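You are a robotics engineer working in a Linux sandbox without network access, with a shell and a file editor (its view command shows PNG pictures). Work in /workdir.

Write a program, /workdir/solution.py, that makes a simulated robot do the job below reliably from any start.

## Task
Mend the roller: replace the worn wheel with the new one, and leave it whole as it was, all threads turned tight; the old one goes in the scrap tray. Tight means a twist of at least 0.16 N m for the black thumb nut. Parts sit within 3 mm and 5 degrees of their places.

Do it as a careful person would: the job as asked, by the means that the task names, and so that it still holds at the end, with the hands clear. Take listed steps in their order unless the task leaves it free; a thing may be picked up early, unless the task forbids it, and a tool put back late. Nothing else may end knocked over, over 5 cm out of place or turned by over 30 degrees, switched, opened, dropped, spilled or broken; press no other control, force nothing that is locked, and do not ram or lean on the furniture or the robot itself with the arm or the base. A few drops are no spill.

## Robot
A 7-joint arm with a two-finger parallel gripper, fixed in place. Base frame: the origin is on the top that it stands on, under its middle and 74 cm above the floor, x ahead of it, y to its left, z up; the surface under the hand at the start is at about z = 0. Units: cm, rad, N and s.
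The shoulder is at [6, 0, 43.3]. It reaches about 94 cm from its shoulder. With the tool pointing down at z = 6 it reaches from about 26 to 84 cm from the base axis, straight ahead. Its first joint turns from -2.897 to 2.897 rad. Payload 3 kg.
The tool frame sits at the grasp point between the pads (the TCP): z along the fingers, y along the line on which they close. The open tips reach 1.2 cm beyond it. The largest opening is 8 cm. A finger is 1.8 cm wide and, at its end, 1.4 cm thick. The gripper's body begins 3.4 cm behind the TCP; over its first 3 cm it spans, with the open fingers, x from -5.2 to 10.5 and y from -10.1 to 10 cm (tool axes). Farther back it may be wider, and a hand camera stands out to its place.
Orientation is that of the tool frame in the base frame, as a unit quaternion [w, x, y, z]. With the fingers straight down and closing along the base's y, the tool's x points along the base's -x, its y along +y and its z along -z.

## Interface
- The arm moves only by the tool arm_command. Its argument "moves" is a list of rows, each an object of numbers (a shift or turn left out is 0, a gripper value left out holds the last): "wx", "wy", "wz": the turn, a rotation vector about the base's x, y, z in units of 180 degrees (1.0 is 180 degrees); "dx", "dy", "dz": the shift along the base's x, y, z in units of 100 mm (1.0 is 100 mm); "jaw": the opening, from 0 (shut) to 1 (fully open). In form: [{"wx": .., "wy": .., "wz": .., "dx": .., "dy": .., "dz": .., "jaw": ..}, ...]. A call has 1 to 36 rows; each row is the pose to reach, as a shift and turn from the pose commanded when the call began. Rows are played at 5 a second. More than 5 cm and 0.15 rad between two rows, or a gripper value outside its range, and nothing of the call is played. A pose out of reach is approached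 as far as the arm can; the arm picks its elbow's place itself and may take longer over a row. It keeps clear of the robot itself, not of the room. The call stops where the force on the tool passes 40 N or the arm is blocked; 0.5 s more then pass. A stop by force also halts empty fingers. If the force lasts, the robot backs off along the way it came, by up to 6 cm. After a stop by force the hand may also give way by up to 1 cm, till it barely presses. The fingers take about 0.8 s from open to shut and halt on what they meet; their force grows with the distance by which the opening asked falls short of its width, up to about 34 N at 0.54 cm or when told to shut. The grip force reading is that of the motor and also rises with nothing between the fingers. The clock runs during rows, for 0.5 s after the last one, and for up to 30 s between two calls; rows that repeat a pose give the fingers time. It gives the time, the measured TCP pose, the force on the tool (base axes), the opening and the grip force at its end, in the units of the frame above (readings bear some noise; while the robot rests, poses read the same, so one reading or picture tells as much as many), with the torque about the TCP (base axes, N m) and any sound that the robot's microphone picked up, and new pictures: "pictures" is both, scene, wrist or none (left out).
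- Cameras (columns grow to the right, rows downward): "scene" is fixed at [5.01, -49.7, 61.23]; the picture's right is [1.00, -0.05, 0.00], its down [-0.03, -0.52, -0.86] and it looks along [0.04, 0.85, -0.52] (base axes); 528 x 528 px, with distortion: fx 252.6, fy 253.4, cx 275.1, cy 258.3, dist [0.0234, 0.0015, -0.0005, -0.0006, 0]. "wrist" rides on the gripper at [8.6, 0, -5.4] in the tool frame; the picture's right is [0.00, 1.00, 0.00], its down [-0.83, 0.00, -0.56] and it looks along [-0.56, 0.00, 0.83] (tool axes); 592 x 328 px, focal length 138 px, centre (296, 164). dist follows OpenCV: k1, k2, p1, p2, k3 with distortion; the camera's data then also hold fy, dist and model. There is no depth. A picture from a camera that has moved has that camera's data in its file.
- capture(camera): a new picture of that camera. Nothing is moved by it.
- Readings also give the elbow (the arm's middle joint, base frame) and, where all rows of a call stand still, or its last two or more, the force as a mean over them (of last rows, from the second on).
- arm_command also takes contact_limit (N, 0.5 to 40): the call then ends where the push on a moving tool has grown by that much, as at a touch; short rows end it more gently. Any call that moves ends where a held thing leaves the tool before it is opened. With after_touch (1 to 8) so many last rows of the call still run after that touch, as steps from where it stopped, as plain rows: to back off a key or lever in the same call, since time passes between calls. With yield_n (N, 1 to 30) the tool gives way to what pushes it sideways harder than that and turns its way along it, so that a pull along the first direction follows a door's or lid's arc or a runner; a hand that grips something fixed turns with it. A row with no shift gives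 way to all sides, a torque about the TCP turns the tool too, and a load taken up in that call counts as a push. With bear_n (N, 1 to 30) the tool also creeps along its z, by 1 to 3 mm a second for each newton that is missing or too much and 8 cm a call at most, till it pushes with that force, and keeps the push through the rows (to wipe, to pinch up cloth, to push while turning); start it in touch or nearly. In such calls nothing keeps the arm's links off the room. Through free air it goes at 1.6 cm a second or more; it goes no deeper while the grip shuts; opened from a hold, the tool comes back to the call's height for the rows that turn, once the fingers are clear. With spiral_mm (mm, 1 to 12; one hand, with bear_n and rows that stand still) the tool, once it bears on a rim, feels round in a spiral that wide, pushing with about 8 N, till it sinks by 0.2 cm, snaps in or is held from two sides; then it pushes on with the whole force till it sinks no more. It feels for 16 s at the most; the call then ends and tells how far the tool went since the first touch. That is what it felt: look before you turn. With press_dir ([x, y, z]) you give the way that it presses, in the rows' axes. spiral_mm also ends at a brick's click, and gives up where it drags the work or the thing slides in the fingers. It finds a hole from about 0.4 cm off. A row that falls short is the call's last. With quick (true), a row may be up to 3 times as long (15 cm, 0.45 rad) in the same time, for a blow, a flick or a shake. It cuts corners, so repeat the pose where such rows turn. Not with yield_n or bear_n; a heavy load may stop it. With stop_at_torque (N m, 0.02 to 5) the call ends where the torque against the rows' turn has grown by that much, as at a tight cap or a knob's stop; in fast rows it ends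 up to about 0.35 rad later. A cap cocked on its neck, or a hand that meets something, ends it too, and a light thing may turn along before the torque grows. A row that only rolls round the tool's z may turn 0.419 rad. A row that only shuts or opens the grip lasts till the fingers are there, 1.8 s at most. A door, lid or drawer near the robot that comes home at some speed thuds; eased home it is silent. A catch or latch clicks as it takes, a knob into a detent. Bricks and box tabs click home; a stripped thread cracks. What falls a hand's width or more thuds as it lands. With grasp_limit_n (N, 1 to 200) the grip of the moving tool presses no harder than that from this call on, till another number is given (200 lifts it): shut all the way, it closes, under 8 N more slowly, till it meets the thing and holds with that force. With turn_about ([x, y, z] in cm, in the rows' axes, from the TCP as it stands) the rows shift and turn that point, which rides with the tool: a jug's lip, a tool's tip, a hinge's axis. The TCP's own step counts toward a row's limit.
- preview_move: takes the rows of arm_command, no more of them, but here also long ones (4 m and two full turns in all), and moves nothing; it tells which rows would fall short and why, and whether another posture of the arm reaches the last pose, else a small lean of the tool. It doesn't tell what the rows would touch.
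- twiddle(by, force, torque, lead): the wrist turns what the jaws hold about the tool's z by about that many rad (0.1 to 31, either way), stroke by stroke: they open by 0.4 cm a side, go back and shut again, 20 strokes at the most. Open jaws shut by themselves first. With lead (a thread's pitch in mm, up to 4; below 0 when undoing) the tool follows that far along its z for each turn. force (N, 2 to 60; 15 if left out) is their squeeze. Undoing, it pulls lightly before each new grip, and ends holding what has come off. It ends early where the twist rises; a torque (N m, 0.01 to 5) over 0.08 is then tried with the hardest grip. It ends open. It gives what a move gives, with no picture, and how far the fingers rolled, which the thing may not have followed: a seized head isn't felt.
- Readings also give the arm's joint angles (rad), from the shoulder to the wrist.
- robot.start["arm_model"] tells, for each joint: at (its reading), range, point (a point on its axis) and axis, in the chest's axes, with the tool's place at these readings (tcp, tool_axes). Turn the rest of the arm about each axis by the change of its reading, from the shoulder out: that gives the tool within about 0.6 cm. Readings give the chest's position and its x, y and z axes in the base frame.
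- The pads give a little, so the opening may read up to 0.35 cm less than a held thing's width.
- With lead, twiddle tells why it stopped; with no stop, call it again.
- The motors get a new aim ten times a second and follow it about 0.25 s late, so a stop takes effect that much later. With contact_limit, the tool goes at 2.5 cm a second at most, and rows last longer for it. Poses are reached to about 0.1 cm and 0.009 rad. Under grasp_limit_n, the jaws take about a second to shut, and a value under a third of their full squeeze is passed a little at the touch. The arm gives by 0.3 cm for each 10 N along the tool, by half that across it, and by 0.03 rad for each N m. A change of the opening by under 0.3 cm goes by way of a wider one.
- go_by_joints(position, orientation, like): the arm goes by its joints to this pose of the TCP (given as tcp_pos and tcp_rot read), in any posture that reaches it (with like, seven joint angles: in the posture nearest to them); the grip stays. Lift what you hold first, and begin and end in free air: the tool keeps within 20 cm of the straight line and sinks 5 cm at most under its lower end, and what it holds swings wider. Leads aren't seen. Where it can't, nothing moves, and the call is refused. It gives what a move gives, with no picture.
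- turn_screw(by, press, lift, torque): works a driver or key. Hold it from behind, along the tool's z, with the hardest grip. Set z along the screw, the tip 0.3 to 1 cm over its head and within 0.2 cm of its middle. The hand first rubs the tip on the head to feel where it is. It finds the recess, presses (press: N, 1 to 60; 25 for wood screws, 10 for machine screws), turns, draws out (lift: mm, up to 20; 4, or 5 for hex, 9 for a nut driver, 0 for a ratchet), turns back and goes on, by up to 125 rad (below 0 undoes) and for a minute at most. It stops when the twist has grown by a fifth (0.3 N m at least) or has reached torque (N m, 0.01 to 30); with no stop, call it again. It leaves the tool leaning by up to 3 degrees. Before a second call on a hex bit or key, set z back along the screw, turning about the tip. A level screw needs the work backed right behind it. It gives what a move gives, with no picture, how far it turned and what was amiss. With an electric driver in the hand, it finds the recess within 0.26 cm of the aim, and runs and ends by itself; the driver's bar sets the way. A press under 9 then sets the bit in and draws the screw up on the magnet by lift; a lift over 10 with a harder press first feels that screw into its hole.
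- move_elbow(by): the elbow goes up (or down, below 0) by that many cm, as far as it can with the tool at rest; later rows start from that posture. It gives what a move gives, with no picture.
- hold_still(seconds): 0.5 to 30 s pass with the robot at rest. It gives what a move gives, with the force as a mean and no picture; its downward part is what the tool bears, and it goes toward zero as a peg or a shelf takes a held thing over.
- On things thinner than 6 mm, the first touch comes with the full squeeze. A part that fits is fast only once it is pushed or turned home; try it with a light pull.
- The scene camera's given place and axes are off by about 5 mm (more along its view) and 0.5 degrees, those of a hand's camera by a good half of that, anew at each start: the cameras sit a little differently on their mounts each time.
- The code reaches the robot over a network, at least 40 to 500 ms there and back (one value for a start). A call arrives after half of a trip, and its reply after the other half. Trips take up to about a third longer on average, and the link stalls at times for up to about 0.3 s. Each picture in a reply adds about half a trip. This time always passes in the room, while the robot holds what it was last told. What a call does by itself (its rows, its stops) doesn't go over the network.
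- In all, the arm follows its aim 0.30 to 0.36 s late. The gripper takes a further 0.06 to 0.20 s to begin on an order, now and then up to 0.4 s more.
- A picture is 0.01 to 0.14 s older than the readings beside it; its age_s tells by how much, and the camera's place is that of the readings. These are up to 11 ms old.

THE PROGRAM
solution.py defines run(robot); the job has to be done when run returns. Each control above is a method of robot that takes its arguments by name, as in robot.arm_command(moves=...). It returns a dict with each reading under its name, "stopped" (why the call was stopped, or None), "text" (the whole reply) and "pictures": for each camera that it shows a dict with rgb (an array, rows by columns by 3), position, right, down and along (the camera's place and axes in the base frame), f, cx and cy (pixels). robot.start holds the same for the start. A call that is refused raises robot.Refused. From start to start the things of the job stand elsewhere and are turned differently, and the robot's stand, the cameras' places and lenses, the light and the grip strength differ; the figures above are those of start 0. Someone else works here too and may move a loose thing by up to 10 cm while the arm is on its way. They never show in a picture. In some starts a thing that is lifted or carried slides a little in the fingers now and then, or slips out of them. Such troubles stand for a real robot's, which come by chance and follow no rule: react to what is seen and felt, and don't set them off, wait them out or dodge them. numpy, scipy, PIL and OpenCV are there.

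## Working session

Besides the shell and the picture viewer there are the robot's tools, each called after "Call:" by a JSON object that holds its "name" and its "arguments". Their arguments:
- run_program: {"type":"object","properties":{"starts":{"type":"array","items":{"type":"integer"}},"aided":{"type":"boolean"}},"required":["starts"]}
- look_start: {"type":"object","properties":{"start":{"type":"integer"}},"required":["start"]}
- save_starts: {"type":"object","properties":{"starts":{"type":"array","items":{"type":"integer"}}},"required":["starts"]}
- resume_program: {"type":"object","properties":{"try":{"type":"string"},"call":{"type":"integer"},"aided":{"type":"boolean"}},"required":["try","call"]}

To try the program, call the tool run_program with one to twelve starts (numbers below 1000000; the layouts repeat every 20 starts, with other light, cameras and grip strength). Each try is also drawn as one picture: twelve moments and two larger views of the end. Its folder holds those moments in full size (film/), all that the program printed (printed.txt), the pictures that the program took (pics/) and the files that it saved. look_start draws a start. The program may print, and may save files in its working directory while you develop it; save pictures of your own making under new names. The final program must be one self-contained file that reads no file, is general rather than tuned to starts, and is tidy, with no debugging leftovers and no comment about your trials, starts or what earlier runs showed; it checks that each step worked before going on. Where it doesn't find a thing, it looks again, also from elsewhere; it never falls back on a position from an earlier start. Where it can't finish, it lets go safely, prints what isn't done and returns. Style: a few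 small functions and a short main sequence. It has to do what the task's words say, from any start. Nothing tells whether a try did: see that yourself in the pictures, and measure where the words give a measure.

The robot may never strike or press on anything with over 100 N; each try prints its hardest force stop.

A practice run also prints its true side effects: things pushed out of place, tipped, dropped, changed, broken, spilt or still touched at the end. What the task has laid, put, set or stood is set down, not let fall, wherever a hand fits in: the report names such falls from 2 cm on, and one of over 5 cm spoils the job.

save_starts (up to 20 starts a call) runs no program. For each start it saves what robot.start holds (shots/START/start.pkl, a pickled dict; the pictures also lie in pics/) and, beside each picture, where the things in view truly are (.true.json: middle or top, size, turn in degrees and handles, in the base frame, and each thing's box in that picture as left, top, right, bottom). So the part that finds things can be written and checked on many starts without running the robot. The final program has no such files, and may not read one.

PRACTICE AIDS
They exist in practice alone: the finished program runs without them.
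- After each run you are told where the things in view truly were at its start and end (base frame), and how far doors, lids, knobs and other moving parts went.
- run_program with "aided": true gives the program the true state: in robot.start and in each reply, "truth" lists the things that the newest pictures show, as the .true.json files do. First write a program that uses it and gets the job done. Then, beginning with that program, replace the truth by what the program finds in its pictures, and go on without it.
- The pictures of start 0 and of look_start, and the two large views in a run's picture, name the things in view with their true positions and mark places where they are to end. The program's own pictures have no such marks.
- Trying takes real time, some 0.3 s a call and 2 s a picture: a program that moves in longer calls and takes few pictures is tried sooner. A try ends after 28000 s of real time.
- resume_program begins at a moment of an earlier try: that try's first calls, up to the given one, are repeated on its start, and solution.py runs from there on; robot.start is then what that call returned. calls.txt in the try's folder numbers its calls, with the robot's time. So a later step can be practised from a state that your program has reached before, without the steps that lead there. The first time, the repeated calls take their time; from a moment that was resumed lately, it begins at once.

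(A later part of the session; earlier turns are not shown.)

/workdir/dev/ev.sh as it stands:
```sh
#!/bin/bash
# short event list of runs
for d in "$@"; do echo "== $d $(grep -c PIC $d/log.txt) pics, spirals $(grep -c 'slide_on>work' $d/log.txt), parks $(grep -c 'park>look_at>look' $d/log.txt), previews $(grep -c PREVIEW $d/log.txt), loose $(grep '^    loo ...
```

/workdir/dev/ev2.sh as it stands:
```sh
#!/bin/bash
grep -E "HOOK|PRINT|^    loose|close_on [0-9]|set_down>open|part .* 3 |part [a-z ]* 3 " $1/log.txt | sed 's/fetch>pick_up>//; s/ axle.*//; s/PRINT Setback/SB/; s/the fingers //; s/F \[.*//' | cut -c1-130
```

Call:
{"name": "run_program", "arguments": {"starts": [66,67,68,69,70,71,72,73,74,75,76,77], "aided": false}}

```text
start 66: the program ran to its end; ended at 711 s after 169 calls; force stops 0; side effects: none; picture: runs/030_start66/film.png
truly, at the start (base frame, cm): new wheel middle [57.0, 28.5, 2.1], turned -115.0 degrees; brass collar middle [50.1, 10.7, 10.2], turned -135.0 degrees; black thumb nut middle [50.1, 10.7, 11.6], turned -135.0 degrees; worn wheel middle [50.1, 10.7, 8.3], turned -135.0 degrees; scrap tray top [43.0, -3.4, 0.4], turned -135.0 degrees
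truly, at the end (base frame, cm): new wheel middle [50.1, 10.8, 8.3], turned 170.0 degrees; brass collar middle [50.0, 10.7, 10.2], turned -133.0 degrees; black thumb nut middle [50.1, 10.7, 11.6], turned 47.0 degrees; worn wheel middle [43.2, -3.3, 1.7], turned 150.0 degrees; scrap tray top [43.0, -3.4, 0.4], turned -135.0 degrees; scrap tray middle [43.0, -3.4, 1.5], turned -135.0 degrees; roller leaflet middle [66.0, -7.3, 13.3], turned -132.0 degrees; bypass diode middle [27.5, -12.5, 1.5], turned -135.0 degrees; brass terminal block middle [22.5, -3.4, 0.5], turned -132.0 degrees; bypass diode middle [24.3, -15.8, 1.5], turned 45.0 degrees; white breather vent middle [28.0, -19.5, 1.5], turned -135.0 degrees; diode board middle [26.0, -17.5, 0.6], turned -135.0 degrees; brass terminal block middle [18.9, -6.9, 0.5], turned -137.0 degrees; bypass diode middle [21.0, -19.0, 1.5], turned -135.0 degrees; brass terminal block middle [15.4, -10.5, 0.5], turned -135.0 degrees
Done: the new wheel is on, the nut is tight and the worn wheel is in the scrap tray.

start 67: the program ran to its end; ended at 806 s after 205 calls; force stops 0; side effects: none; picture: runs/030_start67/film.png
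truly, at the start (base frame, cm): new wheel middle [74.0, 20.9, 1.9], turned -36.0 degrees; brass collar middle [67.7, 21.4, 10.2], turned -135.0 degrees; black thumb nut middle [67.7, 21.4, 11.6], turned -135.0 degrees; worn wheel middle [67.7, 21.4, 8.3], turned -135.0 degrees; scrap tray top [60.7, 7.2, 0.4], turned -135.0 degrees; junction box leaflet middle [46.4, -36.5, 13.3], turned -135.0 degrees; bypass diode middle [38.7, -8.4, 1.5], turned -135.0 degrees; white breather vent middle [45.7, -8.9, 1.5], turned -135.0 degrees; junction box housing middle [28.1, -18.2, 2.1], turned -135.0 degrees; bypass diode middle [41.9, -5.2, 1.5], turned 45.0 degrees; diode board middle [43.7, -6.9, 0.6], turned -135.0 degrees; bypass diode middle [45.2, -1.9, 1.5], turned -135.0 degrees; brass terminal block middle [29.6, -3.4, 0.5], turned -131.0 degrees; brass terminal block middle [33.1, 0.1, 0.5], turned -135.0 degrees; brass terminal block middle [36.6, 3.7, 0.5], turned -137.0 degrees; brass terminal block middle [40.2, 7.2, 0.5], turned -132.0 degrees
truly, at the end (base frame, cm): new wheel middle [67.8, 21.4, 8.3], turned 116.0 degrees; brass collar middle [67.7, 21.4, 10.2], turned -134.0 degrees; black thumb nut middle [67.7, 21.4, 11.6], turned 17.0 degrees; worn wheel middle [60.8, 7.1, 1.7], turned 163.0 degrees; scrap tray top [60.7, 7.2, 0.4], turned -135.0 degrees; scrap tray middle [60.7, 7.2, 1.5], turned -135.0 degrees; roller leaflet middle [81.3, 1.2, 13.3], turned -135.0 degrees; bypass diode middle [45.2, -1.9, 1.5], turned -135.0 degrees; brass terminal block middle [40.2, 7.2, 0.5], turned -132.0 degrees; bypass diode middle [41.9, -5.2, 1.5], turned 45.0 degrees; white breather vent middle [45.7, -8.9, 1.5], turned -135.0 degrees; diode board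 middle [43.7, -6.9, 0.6], turned -135.0 degrees; brass terminal block middle [36.6, 3.7, 0.5], turned -137.0 degrees; bypass diode middle [38.7, -8.4, 1.5], turned -135.0 degrees; brass terminal block middle [33.1, 0.1, 0.5], turned -135.0 degrees; roller parts board middle [76.9, 32.0, 1.0], turned -135.0 degrees
Setback: the worn wheel left the fingers.
Done: the new wheel is on, the nut is tight and the worn wheel is in the scrap tray.

start 68: the program ran to its end; ended at 778 s after 206 calls; force stops 0; side effects: none; picture: runs/030_start68/film.png
truly, at the start (base frame, cm): new wheel middle [74.3, 37.2, 1.3], turned -36.0 degrees; brass collar middle [57.1, 17.8, 10.2], turned -135.0 degrees; black thumb nut middle [57.1, 17.8, 11.6], turned -135.0 degrees; worn wheel middle [57.1, 17.8, 8.3], turned -135.0 degrees; scrap tray top [50.1, 3.7, 0.4], turned -135.0 degrees; scrap tray middle [50.1, 3.7, 1.5], turned -135.0 degrees; roller parts board middle [66.3, 28.4, 1.0], turned -135.0 degrees; brass terminal block middle [29.6, 3.7, 0.5], turned -132.0 degrees; bypass diode middle [34.6, -5.5, 1.5], turned -135.0 degrees
truly, at the end (base frame, cm): new wheel middle [57.2, 17.8, 8.3], turned -15.0 degrees; brass collar middle [57.1, 17.8, 10.2], turned -130.0 degrees; black thumb nut middle [57.1, 17.8, 11.6], turned 53.0 degrees; worn wheel middle [50.0, 3.7, 1.7], turned -73.0 degrees; scrap tray top [50.1, 3.7, 0.4], turned -135.0 degrees; scrap tray middle [50.1, 3.7, 1.5], turned -135.0 degrees; bypass diode middle [34.6, -5.5, 1.5], turned -135.0 degrees; roller leaflet middle [78.9, 3.8, 13.3], turned -134.0 degrees; white breather vent middle [35.1, -12.5, 1.5], turned -135.0 degrees; brass terminal block middle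 [29.6, 3.7, 0.5], turned -132.0 degrees; bypass diode middle [31.3, -8.7, 1.5], turned 45.0 degrees; diode board middle [33.1, -10.5, 0.6], turned -135.0 degrees; brass terminal block middle [26.0, 0.1, 0.5], turned -137.0 degrees; bypass diode middle [28.1, -12.0, 1.5], turned -135.0 degrees; brass terminal block middle [22.5, -3.4, 0.5], turned -135.0 degrees; roller parts board middle [66.3, 28.4, 1.0], turned -135.0 degrees
Done: the new wheel is on, the nut is tight and the worn wheel is in the scrap tray.

start 69: the program ran to its end; ended at 906 s after 333 calls; force stops 0; side effects: none; picture: runs/030_start69/film.png
truly, at the start (base frame, cm): new wheel middle [67.0, 44.4, 2.1], turned -69.0 degrees; brass collar middle [67.7, 28.4, 10.2], turned -135.0 degrees; black thumb nut middle [67.7, 28.4, 11.6], turned -135.0 degrees; worn wheel middle [67.7, 28.4, 8.3], turned -135.0 degrees; scrap tray top [60.7, 14.3, 0.4], turned -135.0 degrees; white breather vent middle [45.7, -1.8, 1.5], turned -135.0 degrees; bypass diode middle [41.9, 1.9, 1.5], turned 45.0 degrees; bypass diode middle [45.2, 5.2, 1.5], turned -135.0 degrees; bypass diode middle [38.7, -1.4, 1.5], turned -135.0 degrees; diode board middle [43.7, 0.1, 0.6], turned -135.0 degrees; junction box leaflet middle [46.4, -29.5, 13.3], turned -135.0 degrees; brass terminal block middle [36.6, 10.7, 0.5], turned -137.0 degrees; brass terminal block middle [33.1, 7.2, 0.5], turned -135.0 degrees; brass terminal block middle [40.2, 14.3, 0.5], turned -132.0 degrees; brass terminal block middle [29.6, 3.7, 0.5], turned -131.0 degrees; junction box housing middle [28.1, -11.2, 2.1], turned -135.0 degrees
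truly, at the end (base frame, cm): new wheel middle [67.8, 28.4, 8.3], turned -23.0 degrees; brass collar middle [67.7, 28.4, 10.2], turned 148.0 degrees; black thumb nut middle [67.7, 28.4, 11.6], turned 15.0 degrees; worn wheel middle [60.8, 14.4, 1.7], turned -160.0 degrees; scrap tray top [60.7, 14.3, 0.4], turned -135.0 degrees; scrap tray middle [60.7, 14.3, 1.5], turned -135.0 degrees; bypass diode middle [45.2, 5.2, 1.5], turned -135.0 degrees; brass terminal block middle [40.2, 14.3, 0.5], turned -132.0 degrees; roller leaflet middle [86.1, 13.5, 13.3], turned -136.0 degrees; bypass diode middle [41.9, 1.9, 1.5], turned 45.0 degrees; white breather vent middle [45.7, -1.8, 1.5], turned -135.0 degrees; diode board middle [43.7, 0.1, 0.6], turned -135.0 degrees; brass terminal block middle [36.6, 10.7, 0.5], turned -137.0 degrees; bypass diode middle [38.7, -1.4, 1.5], turned -135.0 degrees; brass terminal block middle [33.1, 7.2, 0.5], turned -135.0 degrees; brass terminal block middle [29.6, 3.7, 0.5], turned -131.0 degrees
Setback: the new wheel left the fingers.
Setback: the brass collar left the fingers.
Done: the new wheel is on, the nut is tight and the worn wheel is in the scrap tray.

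start 70: the program ran to its end; ended at 759 s after 197 calls; force stops 0; side effects: none; picture: runs/030_start70/film.png
truly, at the start (base frame, cm): new wheel middle [68.5, 25.7, 1.9], turned 68.0 degrees; black thumb nut middle [53.6, 21.3, 11.6], turned -135.0 degrees; worn wheel middle [53.6, 21.3, 8.3], turned -135.0 degrees; scrap tray top [46.5, 7.2, 0.4], turned -135.0 degrees
truly, at the end (base frame, cm): new wheel middle [53.6, 21.4, 8.3], turned 129.0 degrees; black thumb nut middle [53.6, 21.3, 11.6], turned 27.0 degrees; worn wheel middle [46.5, 7.1, 1.7], turned -148.0 degrees; scrap tray top [46.5, 7.2, 0.4], turned -135.0 degrees; scrap tray middle [46.5, 7.2, 1.5], turned -135.0 degrees; roller leaflet middle [70.9, 3.4, 13.3], turned -134.0 degrees; bypass diode middle [31.0, -1.9, 1.5], turned -135.0 degrees; brass terminal block middle [26.0, 7.2, 0.5], turned -132.0 degrees; white breather vent middle [31.5, -8.9, 1.5], turned -135.0 degrees; bypass diode middle [27.8, -5.2, 1.5], turned 45.0 degrees; diode board middle [29.6, -6.9, 0.6], turned -135.0 degrees; brass terminal block middle [22.5, 3.7, 0.5], turned -137.0 degrees; roller parts board middle [59.4, 31.4, 1.0], turned -121.0 degrees; brass terminal block middle [19.0, 0.1, 0.5], turned -135.0 degrees
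Done: the new wheel is on, the nut is tight and the worn wheel is in the scrap tray.

start 71: the program ran to its end; ended at 759 s after 160 calls; force stops 0; side effects: none; picture: runs/030_start71/film.png
truly, at the start (base frame, cm): new wheel middle [63.0, -23.7, 2.1], turned 17.0 degrees; brass collar middle [53.0, -22.8, 10.2], turned 180.0 degrees; black thumb nut middle [53.0, -22.8, 11.6], turned 180.0 degrees; worn wheel middle [53.0, -22.8, 8.3], turned -180.0 degrees; scrap tray top [38.0, -27.8, 0.4], turned 180.0 degrees; roller leaflet middle [49.1, -47.1, 13.3], turned 180.0 degrees; white breather vent middle [16.0, -28.6, 1.5], turned -180.0 degrees; scrap tray middle [38.0, -27.8, 1.5], turned 180.0 degrees; junction box leaflet middle [-3.0, -48.7, 13.3], turned 180.0 degrees; bypass diode middle [20.6, -23.3, 1.5], turned -180.0 degrees; diode board middle [16.0, -25.8, 0.6], turned -180.0 degrees; bypass diode middle [16.0, -23.3, 1.5], turned 0.0 degrees; bypass diode middle [11.4, -23.3, 1.5], turned -180.0 degrees
truly, at the end (base frame, cm): new wheel middle [53.0, -22.8, 8.3], turned -46.0 degrees; black thumb nut middle [53.0, -22.8, 11.6], turned -11.0 degrees; worn wheel middle [38.1, -27.8, 1.7], turned 92.0 degrees; scrap tray top [38.0, -27.8, 0.4], turned -180.0 degrees; scrap tray middle [38.0, -27.8, 1.5], turned -180.0 degrees; roller leaflet middle [49.1, -47.1, 13.3], turned 180.0 degrees; bypass diode middle [20.6, -23.3, 1.5], turned -180.0 degrees; brass terminal block middle [23.5, -13.3, 0.5], turned -177.0 degrees; bypass diode middle [16.0, -23.3, 1.5], turned 0.0 degrees; white breather vent middle [16.0, -28.6, 1.5], turned -180.0 degrees; diode board middle [16.0, -25.8, 0.6], turned -180.0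 degrees; brass terminal block middle [18.5, -13.3, 0.5], turned 178.0 degrees; brass terminal block middle [13.5, -13.3, 0.5], turned 180.0 degrees; roller parts board middle [67.0, -23.4, 1.0], turned 164.0 degrees
Done: the new wheel is on, the nut is tight and the worn wheel is in the scrap tray.

start 72: the program ran to its end; ended at 751 s after 158 calls; force stops 0; side effects: none; picture: runs/030_start72/film.png
truly, at the start (base frame, cm): new wheel middle [20.8, 68.4, 2.1], turned -3.0 degrees; black thumb nut middle [32.8, 53.0, 11.6], turned -90.0 degrees; worn wheel middle [32.8, 53.0, 8.3], turned -90.0 degrees; scrap tray top [37.8, 38.0, 0.4], turned -90.0 degrees
truly, at the end (base frame, cm): new wheel middle [32.8, 53.0, 8.3], turned -77.0 degrees; black thumb nut middle [32.8, 53.0, 11.6], turned 93.0 degrees; worn wheel middle [38.1, 38.0, 1.7], turned -148.0 degrees; scrap tray top [37.7, 38.0, 0.4], turned -90.0 degrees; scrap tray middle [37.7, 38.0, 1.5], turned -90.0 degrees; roller leaflet middle [56.1, 45.1, 13.3], turned -89.0 degrees; bypass diode middle [33.3, 20.6, 1.5], turned -90.0 degrees; brass terminal block middle [23.3, 23.5, 0.5], turned -87.0 degrees; bypass diode middle [33.3, 16.0, 1.5], turned 90.0 degrees; white breather vent middle [38.6, 16.0, 1.5], turned -90.0 degrees; diode board middle [35.8, 16.0, 0.6], turned -90.0 degrees; brass terminal block middle [23.3, 18.5, 0.5], turned -92.0 degrees; brass terminal block middle [23.3, 13.5, 0.5], turned -90.0 degrees
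Done: the new wheel is on, the nut is tight and the worn wheel is in the scrap tray.

start 73: the program ran to its end; ended at 681 s after 157 calls; force stops 0; side effects: none; picture: runs/030_start73/film.png
truly, at the start (base frame, cm): new wheel middle [40.8, 33.1, 1.3], turned 152.0 degrees; brass collar middle [53.6, 28.4, 10.2], turned -135.0 degrees; black thumb nut middle [53.6, 28.4, 11.6], turned -135.0 degrees; worn wheel middle [53.6, 28.4, 8.3], turned -135.0 degrees; scrap tray top [46.5, 14.3, 0.4], turned -135.0 degrees; brass terminal block middle [26.0, 14.3, 0.5], turned -132.0 degrees; scrap tray middle [46.5, 14.3, 1.5], turned -135.0 degrees; brass terminal block middle [22.5, 10.7, 0.5], turned -137.0 degrees; bypass diode middle [31.0, 5.2, 1.5], turned -135.0 degrees; roller parts board middle [62.8, 39.0, 1.0], turned -135.0 degrees
truly, at the end (base frame, cm): new wheel middle [53.6, 28.4, 8.3], turned 141.0 degrees; brass collar middle [53.6, 28.4, 10.2], turned -135.0 degrees; black thumb nut middle [53.6, 28.4, 11.6], turned 27.0 degrees; worn wheel middle [46.7, 14.4, 1.7], turned 169.0 degrees; scrap tray top [46.6, 14.3, 0.4], turned -135.0 degrees; scrap tray middle [46.6, 14.3, 1.5], turned -135.0 degrees; bypass diode middle [31.0, 5.2, 1.5], turned -135.0 degrees; roller leaflet middle [70.2, 12.0, 13.3], turned -134.0 degrees; brass terminal block middle [26.0, 14.3, 0.5], turned -132.0 degrees; bypass diode middle [27.8, 1.9, 1.5], turned 45.0 degrees; white breather vent middle [31.5, -1.8, 1.5], turned -135.0 degrees; diode board middle [29.6, 0.1, 0.6], turned -135.0 degrees; brass terminal block middle [22.5, 10.7, 0.5], turned -137.0 degrees; bypass diode middle [24.5, -1.3, 1.5], turned -135.0 degrees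; brass terminal block middle [19.0, 7.2, 0.5], turned -135.0 degrees; roller parts board middle [62.8, 39.0, 1.0], turned -135.0 degrees
Done: the new wheel is on, the nut is tight and the worn wheel is in the scrap tray.

start 74: the program ran to its end; ended at 746 s after 163 calls; force stops 0; side effects: none; picture: runs/030_start74/film.png
truly, at the start (base frame, cm): new wheel middle [37.8, 15.2, 1.3], turned 69.0 degrees; brass collar middle [53.6, 21.3, 10.2], turned -135.0 degrees; black thumb nut middle [53.6, 21.3, 11.6], turned -135.0 degrees; worn wheel middle [53.6, 21.3, 8.3], turned -135.0 degrees; scrap tray top [46.5, 7.2, 0.4], turned -135.0 degrees; scrap tray middle [46.5, 7.2, 1.5], turned -135.0 degrees; roller leaflet middle [74.8, 8.3, 13.3], turned -133.0 degrees; bypass diode middle [31.0, -1.9, 1.5], turned -135.0 degrees; brass terminal block middle [26.0, 7.2, 0.5], turned -132.0 degrees; white breather vent middle [31.5, -8.9, 1.5], turned -135.0 degrees; bypass diode middle [27.8, -5.2, 1.5], turned 45.0 degrees; diode board middle [29.6, -6.9, 0.6], turned -135.0 degrees; brass terminal block middle [22.5, 3.7, 0.5], turned -137.0 degrees; roller parts board middle [62.8, 31.9, 1.0], turned -135.0 degrees; bypass diode middle [24.5, -8.4, 1.5], turned -135.0 degrees; brass terminal block middle [19.0, 0.1, 0.5], turned -135.0 degrees
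truly, at the end (base frame, cm): new wheel middle [53.6, 21.3, 8.3], turned 99.0 degrees; brass collar middle [53.6, 21.4, 10.2], turned -134.0 degrees; black thumb nut middle [53.6, 21.3, 11.6], turned 30.0 degrees; worn wheel middle [46.5, 7.3, 1.7], turned -88.0 degrees; scrap tray top [46.5, 7.2, 0.4], turned -135.0 degrees; scrap tray middle [46.5, 7.2, 1.5], turned -135.0 degrees; bypass diode middle [31.0, -1.9, 1.5], turned -135.0 degrees; roller leaflet middle [74.8, 8.3, 13.3], turned -133.0 degrees; white breather vent middle [31.5, -8.9, 1.5], turned -135.0 degrees; brass terminal block middle [26.0, 7.2, 0.5], turned -132.0 degrees; bypass diode middle [27.8, -5.2, 1.5], turned 45.0 degrees; diode board middle [29.6, -6.9, 0.6], turned -135.0 degrees; brass terminal block middle [22.5, 3.7, 0.5], turned -137.0 degrees; bypass diode middle [24.5, -8.4, 1.5], turned -135.0 degrees; brass terminal block middle [19.0, 0.1, 0.5], turned -135.0 degrees; roller parts board middle [62.8, 31.9, 1.0], turned -135.0 degrees
Done: the new wheel is on, the nut is tight and the worn wheel is in the scrap tray.

start 75: the program ran to its end; ended at 755 s after 185 calls; force stops 0; side effects: none; picture: runs/030_start75/film.png
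truly, at the start (base frame, cm): new wheel middle [69.1, -22.7, 1.8], turned 38.0 degrees; brass collar middle [63.0, -27.8, 10.2], turned 180.0 degrees; black thumb nut middle [63.0, -27.8, 11.6], turned 180.0 degrees; worn wheel middle [63.0, -27.8, 8.3], turned -180.0 degrees; scrap tray top [48.0, -32.8, 0.4], turned 180.0 degrees
truly, at the end (base frame, cm): new wheel middle [63.0, -27.8, 8.3], turned 18.0 degrees; brass collar middle [63.0, -27.8, 10.2], turned -180.0 degrees; black thumb nut middle [63.0, -27.8, 11.6], turned 12.0 degrees; worn wheel middle [48.0, -33.0, 1.7], turned 94.0 degrees; scrap tray top [48.0, -32.8, 0.4], turned 180.0 degrees; scrap tray middle [48.0, -32.8, 1.5], turned 180.0 degrees; roller leaflet middle [60.5, -51.5, 13.3], turned 179.0 degrees; bypass diode middle [30.6, -28.3, 1.5], turned -180.0 degrees; brass terminal block middle [33.5, -18.3, 0.5], turned -177.0 degrees; bypass diode middle [26.0, -28.3, 1.5], turned 0.0 degrees; white breather vent middle [26.0, -33.6, 1.5], turned -180.0 degrees; diode board middle [26.0, -30.8, 0.6], turned -180.0 degrees; brass terminal block middle [28.5, -18.3, 0.5], turned 178.0 degrees; bypass diode middle [21.4, -28.3, 1.5], turned -180.0 degrees; brass terminal block middle [23.5, -18.3, 0.5], turned 180.0 degrees; roller parts board middle [77.0, -26.8, 1.0], turned -180.0 degrees
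Done: the new wheel is on, the nut is tight and the worn wheel is in the scrap tray.

start 76: the program ran to its end; ended at 762 s after 188 calls; force stops 0; side effects: none; picture: runs/030_start76/film.png
truly, at the start (base frame, cm): new wheel middle [56.9, 39.0, 1.8], turned -34.0 degrees; brass collar middle [53.6, 28.4, 10.2], turned -135.0 degrees; black thumb nut middle [53.6, 28.4, 11.6], turned -135.0 degrees; worn wheel middle [53.6, 28.4, 8.3], turned -135.0 degrees; scrap tray top [46.5, 14.3, 0.4], turned -135.0 degrees; white breather vent middle [31.5, -1.8, 1.5], turned -135.0 degrees; junction box leaflet middle [32.3, -29.5, 13.3], turned -135.0 degrees; bypass diode middle [31.0, 5.2, 1.5], turned -135.0 degrees; diode board middle [29.6, 0.1, 0.6], turned -135.0 degrees; scrap tray middle [46.5, 14.3, 1.5], turned -135.0 degrees; roller leaflet middle [74.9, 15.9, 13.3], turned -138.0 degrees; brass terminal block middle [26.0, 14.3, 0.5], turned -132.0 degrees; brass terminal block middle [22.5, 10.7, 0.5], turned -137.0 degrees; brass terminal block middle [19.0, 7.2, 0.5], turned -135.0 degrees
truly, at the end (base frame, cm): new wheel middle [53.6, 28.4, 8.3], turned 5.0 degrees; brass collar middle [53.6, 28.4, 10.2], turned -135.0 degrees; black thumb nut middle [53.6, 28.4, 11.6], turned 27.0 degrees; worn wheel middle [46.5, 14.3, 1.7], turned -146.0 degrees; scrap tray top [46.5, 14.3, 0.4], turned -135.0 degrees; scrap tray middle [46.5, 14.3, 1.5], turned -135.0 degrees; bypass diode middle [31.0, 5.2, 1.5], turned -135.0 degrees; brass terminal block middle [26.0, 14.3, 0.5], turned -132.0 degrees; white breather vent middle [31.5, -1.8, 1.5], turned -135.0 degrees; roller leaflet middle [74.9, 15.9, 13.3],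 turned -138.0 degrees; diode board middle [29.6, 0.1, 0.6], turned -135.0 degrees; brass terminal block middle [22.5, 10.7, 0.5], turned -137.0 degrees; brass terminal block middle [19.0, 7.2, 0.5], turned -135.0 degrees; roller parts board middle [64.6, 38.4, 1.0], turned -138.0 degrees
Done: the new wheel is on, the nut is tight and the worn wheel is in the scrap tray.

start 77: the program ran to its end; ended at 751 s after 186 calls; force stops 0; side effects: none; picture: runs/030_start77/film.png
truly, at the start (base frame, cm): new wheel middle [63.1, 42.0, 2.1], turned 21.0 degrees; brass collar middle [64.2, 24.9, 10.2], turned -135.0 degrees; black thumb nut middle [64.2, 24.9, 11.6], turned -135.0 degrees; worn wheel middle [64.2, 24.9, 8.3], turned -135.0 degrees; scrap tray top [57.1, 10.7, 0.4], turned -135.0 degrees
truly, at the end (base frame, cm): new wheel middle [64.2, 24.8, 8.3], turned -51.0 degrees; brass collar middle [64.2, 24.9, 10.2], turned -125.0 degrees; black thumb nut middle [64.2, 24.9, 11.6], turned 49.0 degrees; worn wheel middle [57.2, 10.7, 1.7], turned -85.0 degrees; scrap tray top [57.2, 10.7, 0.4], turned -135.0 degrees; scrap tray middle [57.2, 10.7, 1.5], turned -135.0 degrees; bypass diode middle [41.6, 1.6, 1.5], turned -135.0 degrees; roller leaflet middle [84.8, 11.4, 13.3], turned -131.0 degrees; white breather vent middle [42.1, -5.4, 1.5], turned -135.0 degrees; brass terminal block middle [36.6, 10.7, 0.5], turned -132.0 degrees; bypass diode middle [38.4, -1.6, 1.5], turned 45.0 degrees; diode board middle [40.2, -3.4, 0.6], turned -135.0 degrees; brass terminal block middle [33.1, 7.2, 0.5], turned -137.0 degrees; brass terminal block middle [29.6, 3.7, 0.5], turned -135.0 degrees
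Setback: the brass collar is no longer where it lay.
Setback: the brass collar left the fingers.
Done: the new wheel is on, the nut is tight and the worn wheel is in the scrap tray.
```

```bash
cd /workdir; dev/ev.sh runs/030_* | cut -c1-200 | grep -v PRINT; dev/ev2.sh runs/030_start69 | sed -n '6,30p'
```

```text
== runs/030_start66 32 pics, spirals 3, parks 2, previews 6, loose 174/0.91 0/0.85 0/0.91 , seats 8.31/0.90 10.04/0.60 11.65/0.80 , rolled 37.419
== runs/030_start67 38 pics, spirals 1, parks 3, previews 8, loose 5/0.78 14/0.76 1/0.91 0/0.84 0/0.89 , seats 8.32/0.89 10.04/0.63 11.57/0.68 , rolled 40.368
== runs/030_start68 36 pics, spirals 1, parks 3, previews 22, loose 0/0.90 0/0.91 0/0.79 0/0.88 , seats 8.32/0.89 10.11/0.61 11.65/0.80 , rolled 37.367
== runs/030_start69 48 pics, spirals 2, parks 4, previews 78, loose 175/0.89 91/0.88 90/0.89 1/0.91 0/0.85 0/0.84 0/0.91 , seats 8.35/0.90 10.02/0.63 11.68/0.81 , rolled 37.821
== runs/030_start70 40 pics, spirals 2, parks 3, previews 8, loose 166/0.90 1/0.90 0/0.76 0/0.89 , seats 8.27/0.88 10.02/0.58 11.67/0.81 , rolled 37.436
== runs/030_start71 30 pics, spirals 2, parks 2, previews 6, loose 174/0.89 0/0.85 0/0.90 , seats 8.31/0.89 10.07/0.60 11.62/0.77 , rolled 37.542
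== runs/030_start72 30 pics, spirals 2, parks 2, previews 6, loose 174/0.89 0/0.80 0/0.88 , seats 8.31/0.89 10.09/0.60 11.67/0.80 , rolled 38.065
== runs/030_start73 30 pics, spirals 2, parks 2, previews 6, loose 0/0.90 0/0.75 0/0.88 , seats 8.3/0.88 10.04/0.59 11.64/0.78 , rolled 37.436
== runs/030_start74 32 pics, spirals 2, parks 2, previews 6, loose 1/0.90 0/0.83 0/0.89 , seats 8.26/0.89 10.04/0.59 11.66/0.80 , rolled 37.402
== runs/030_start75 35 pics, spirals 2, parks 3, previews 9, loose 13/0.89 1/0.90 0/0.75 0/0.87 , seats 8.33/0.89 10.01/0.62 11.65/0.79 , rolled 37.647
== runs/030_start76 35 pics, spirals 3, parks 3, previews 8, loose 11/0.88 1/0.90 0/0.84 0/0.90 , seats 8.31/0.90 10.12/0.59 11.62/0.78 , rolled 37.996
== runs/030_start77 38 pics, spirals 2, parks 2, previews 8, loose 174/0.90 0/0.85 0/0.80 0/0.79 0/0.91 , seats 8.28/0.89 10.05/0.63 11.6/0.80 , rolled 37.979
82 scrap>set_down>open 1 351.3 [60.72, 14.42, 2.7] gap 6.34 
    part new wheel 1 [67.37 45.15  1.3 ] tilt 3 match 0.88
    part new wheel 1 [67.37 45.15  1.3 ] tilt 3 match 0.88
    loose new wheel 2 [67.06 44.36  2.2 ] tilt 175 match 0.89
    part new wheel 3 [67.02 44.39  2.17] tilt 179 match 0.89
101 grip>close_on 1 388.1 [66.96, 44.29, 3.26] gap 4.96 
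SB: the new wheel left the fingers.
    part new wheel 1 [74.49 49.98  1.3 ] tilt 3 match 0.50
    loose new wheel 2 [72.03 48.44  3.23] tilt 91 match 0.88
    part new wheel 3 [72.   48.42  3.25] tilt 91 match 0.88
187 grip>close_on 1 434.3 [71.58, 48.14, 4.31] gap 2.59 
199 fetch>park>set_down>open 1 457.7 [48.46, 31.97, 3.7] gap 3.77 
    loose new wheel 2 [49.03 32.42  2.41] tilt 90 match 0.89
    part new wheel 3 [49.02 32.41  2.47] tilt 92 match 0.88
217 grip>close_on 1 487.4 [49.31, 32.02, 3.41] gap 5.13 
229 fetch>park>set_down>open 1 514.3 [48.49, 32.9, 2.42] gap 6.43 
    loose new wheel 2 [48.59 31.97  1.34] tilt 1 match 0.91
    part new wheel 3 [48.56 31.97  1.29] tilt 1 match 0.90
245 grip>close_on 1 548.9 [48.6, 31.94, 2.39] gap 5.13 
    loose brass collar 2 [44.89 38.15  0.62] tilt 0 match 0.85
    part brass collar 3 [44.89 38.14  0.57] tilt 0 match 0.83
270 grip>close_on 1 602.2 [44.93, 38.13, 1.49] gap 2.11 
SB: the brass collar left the fingers.
    loose brass collar 2 [48.7  33.88  0.65] tilt 0 match 0.84
    part brass collar 3 [48.69 33.9   0.61] tilt 0 match 0.84
```

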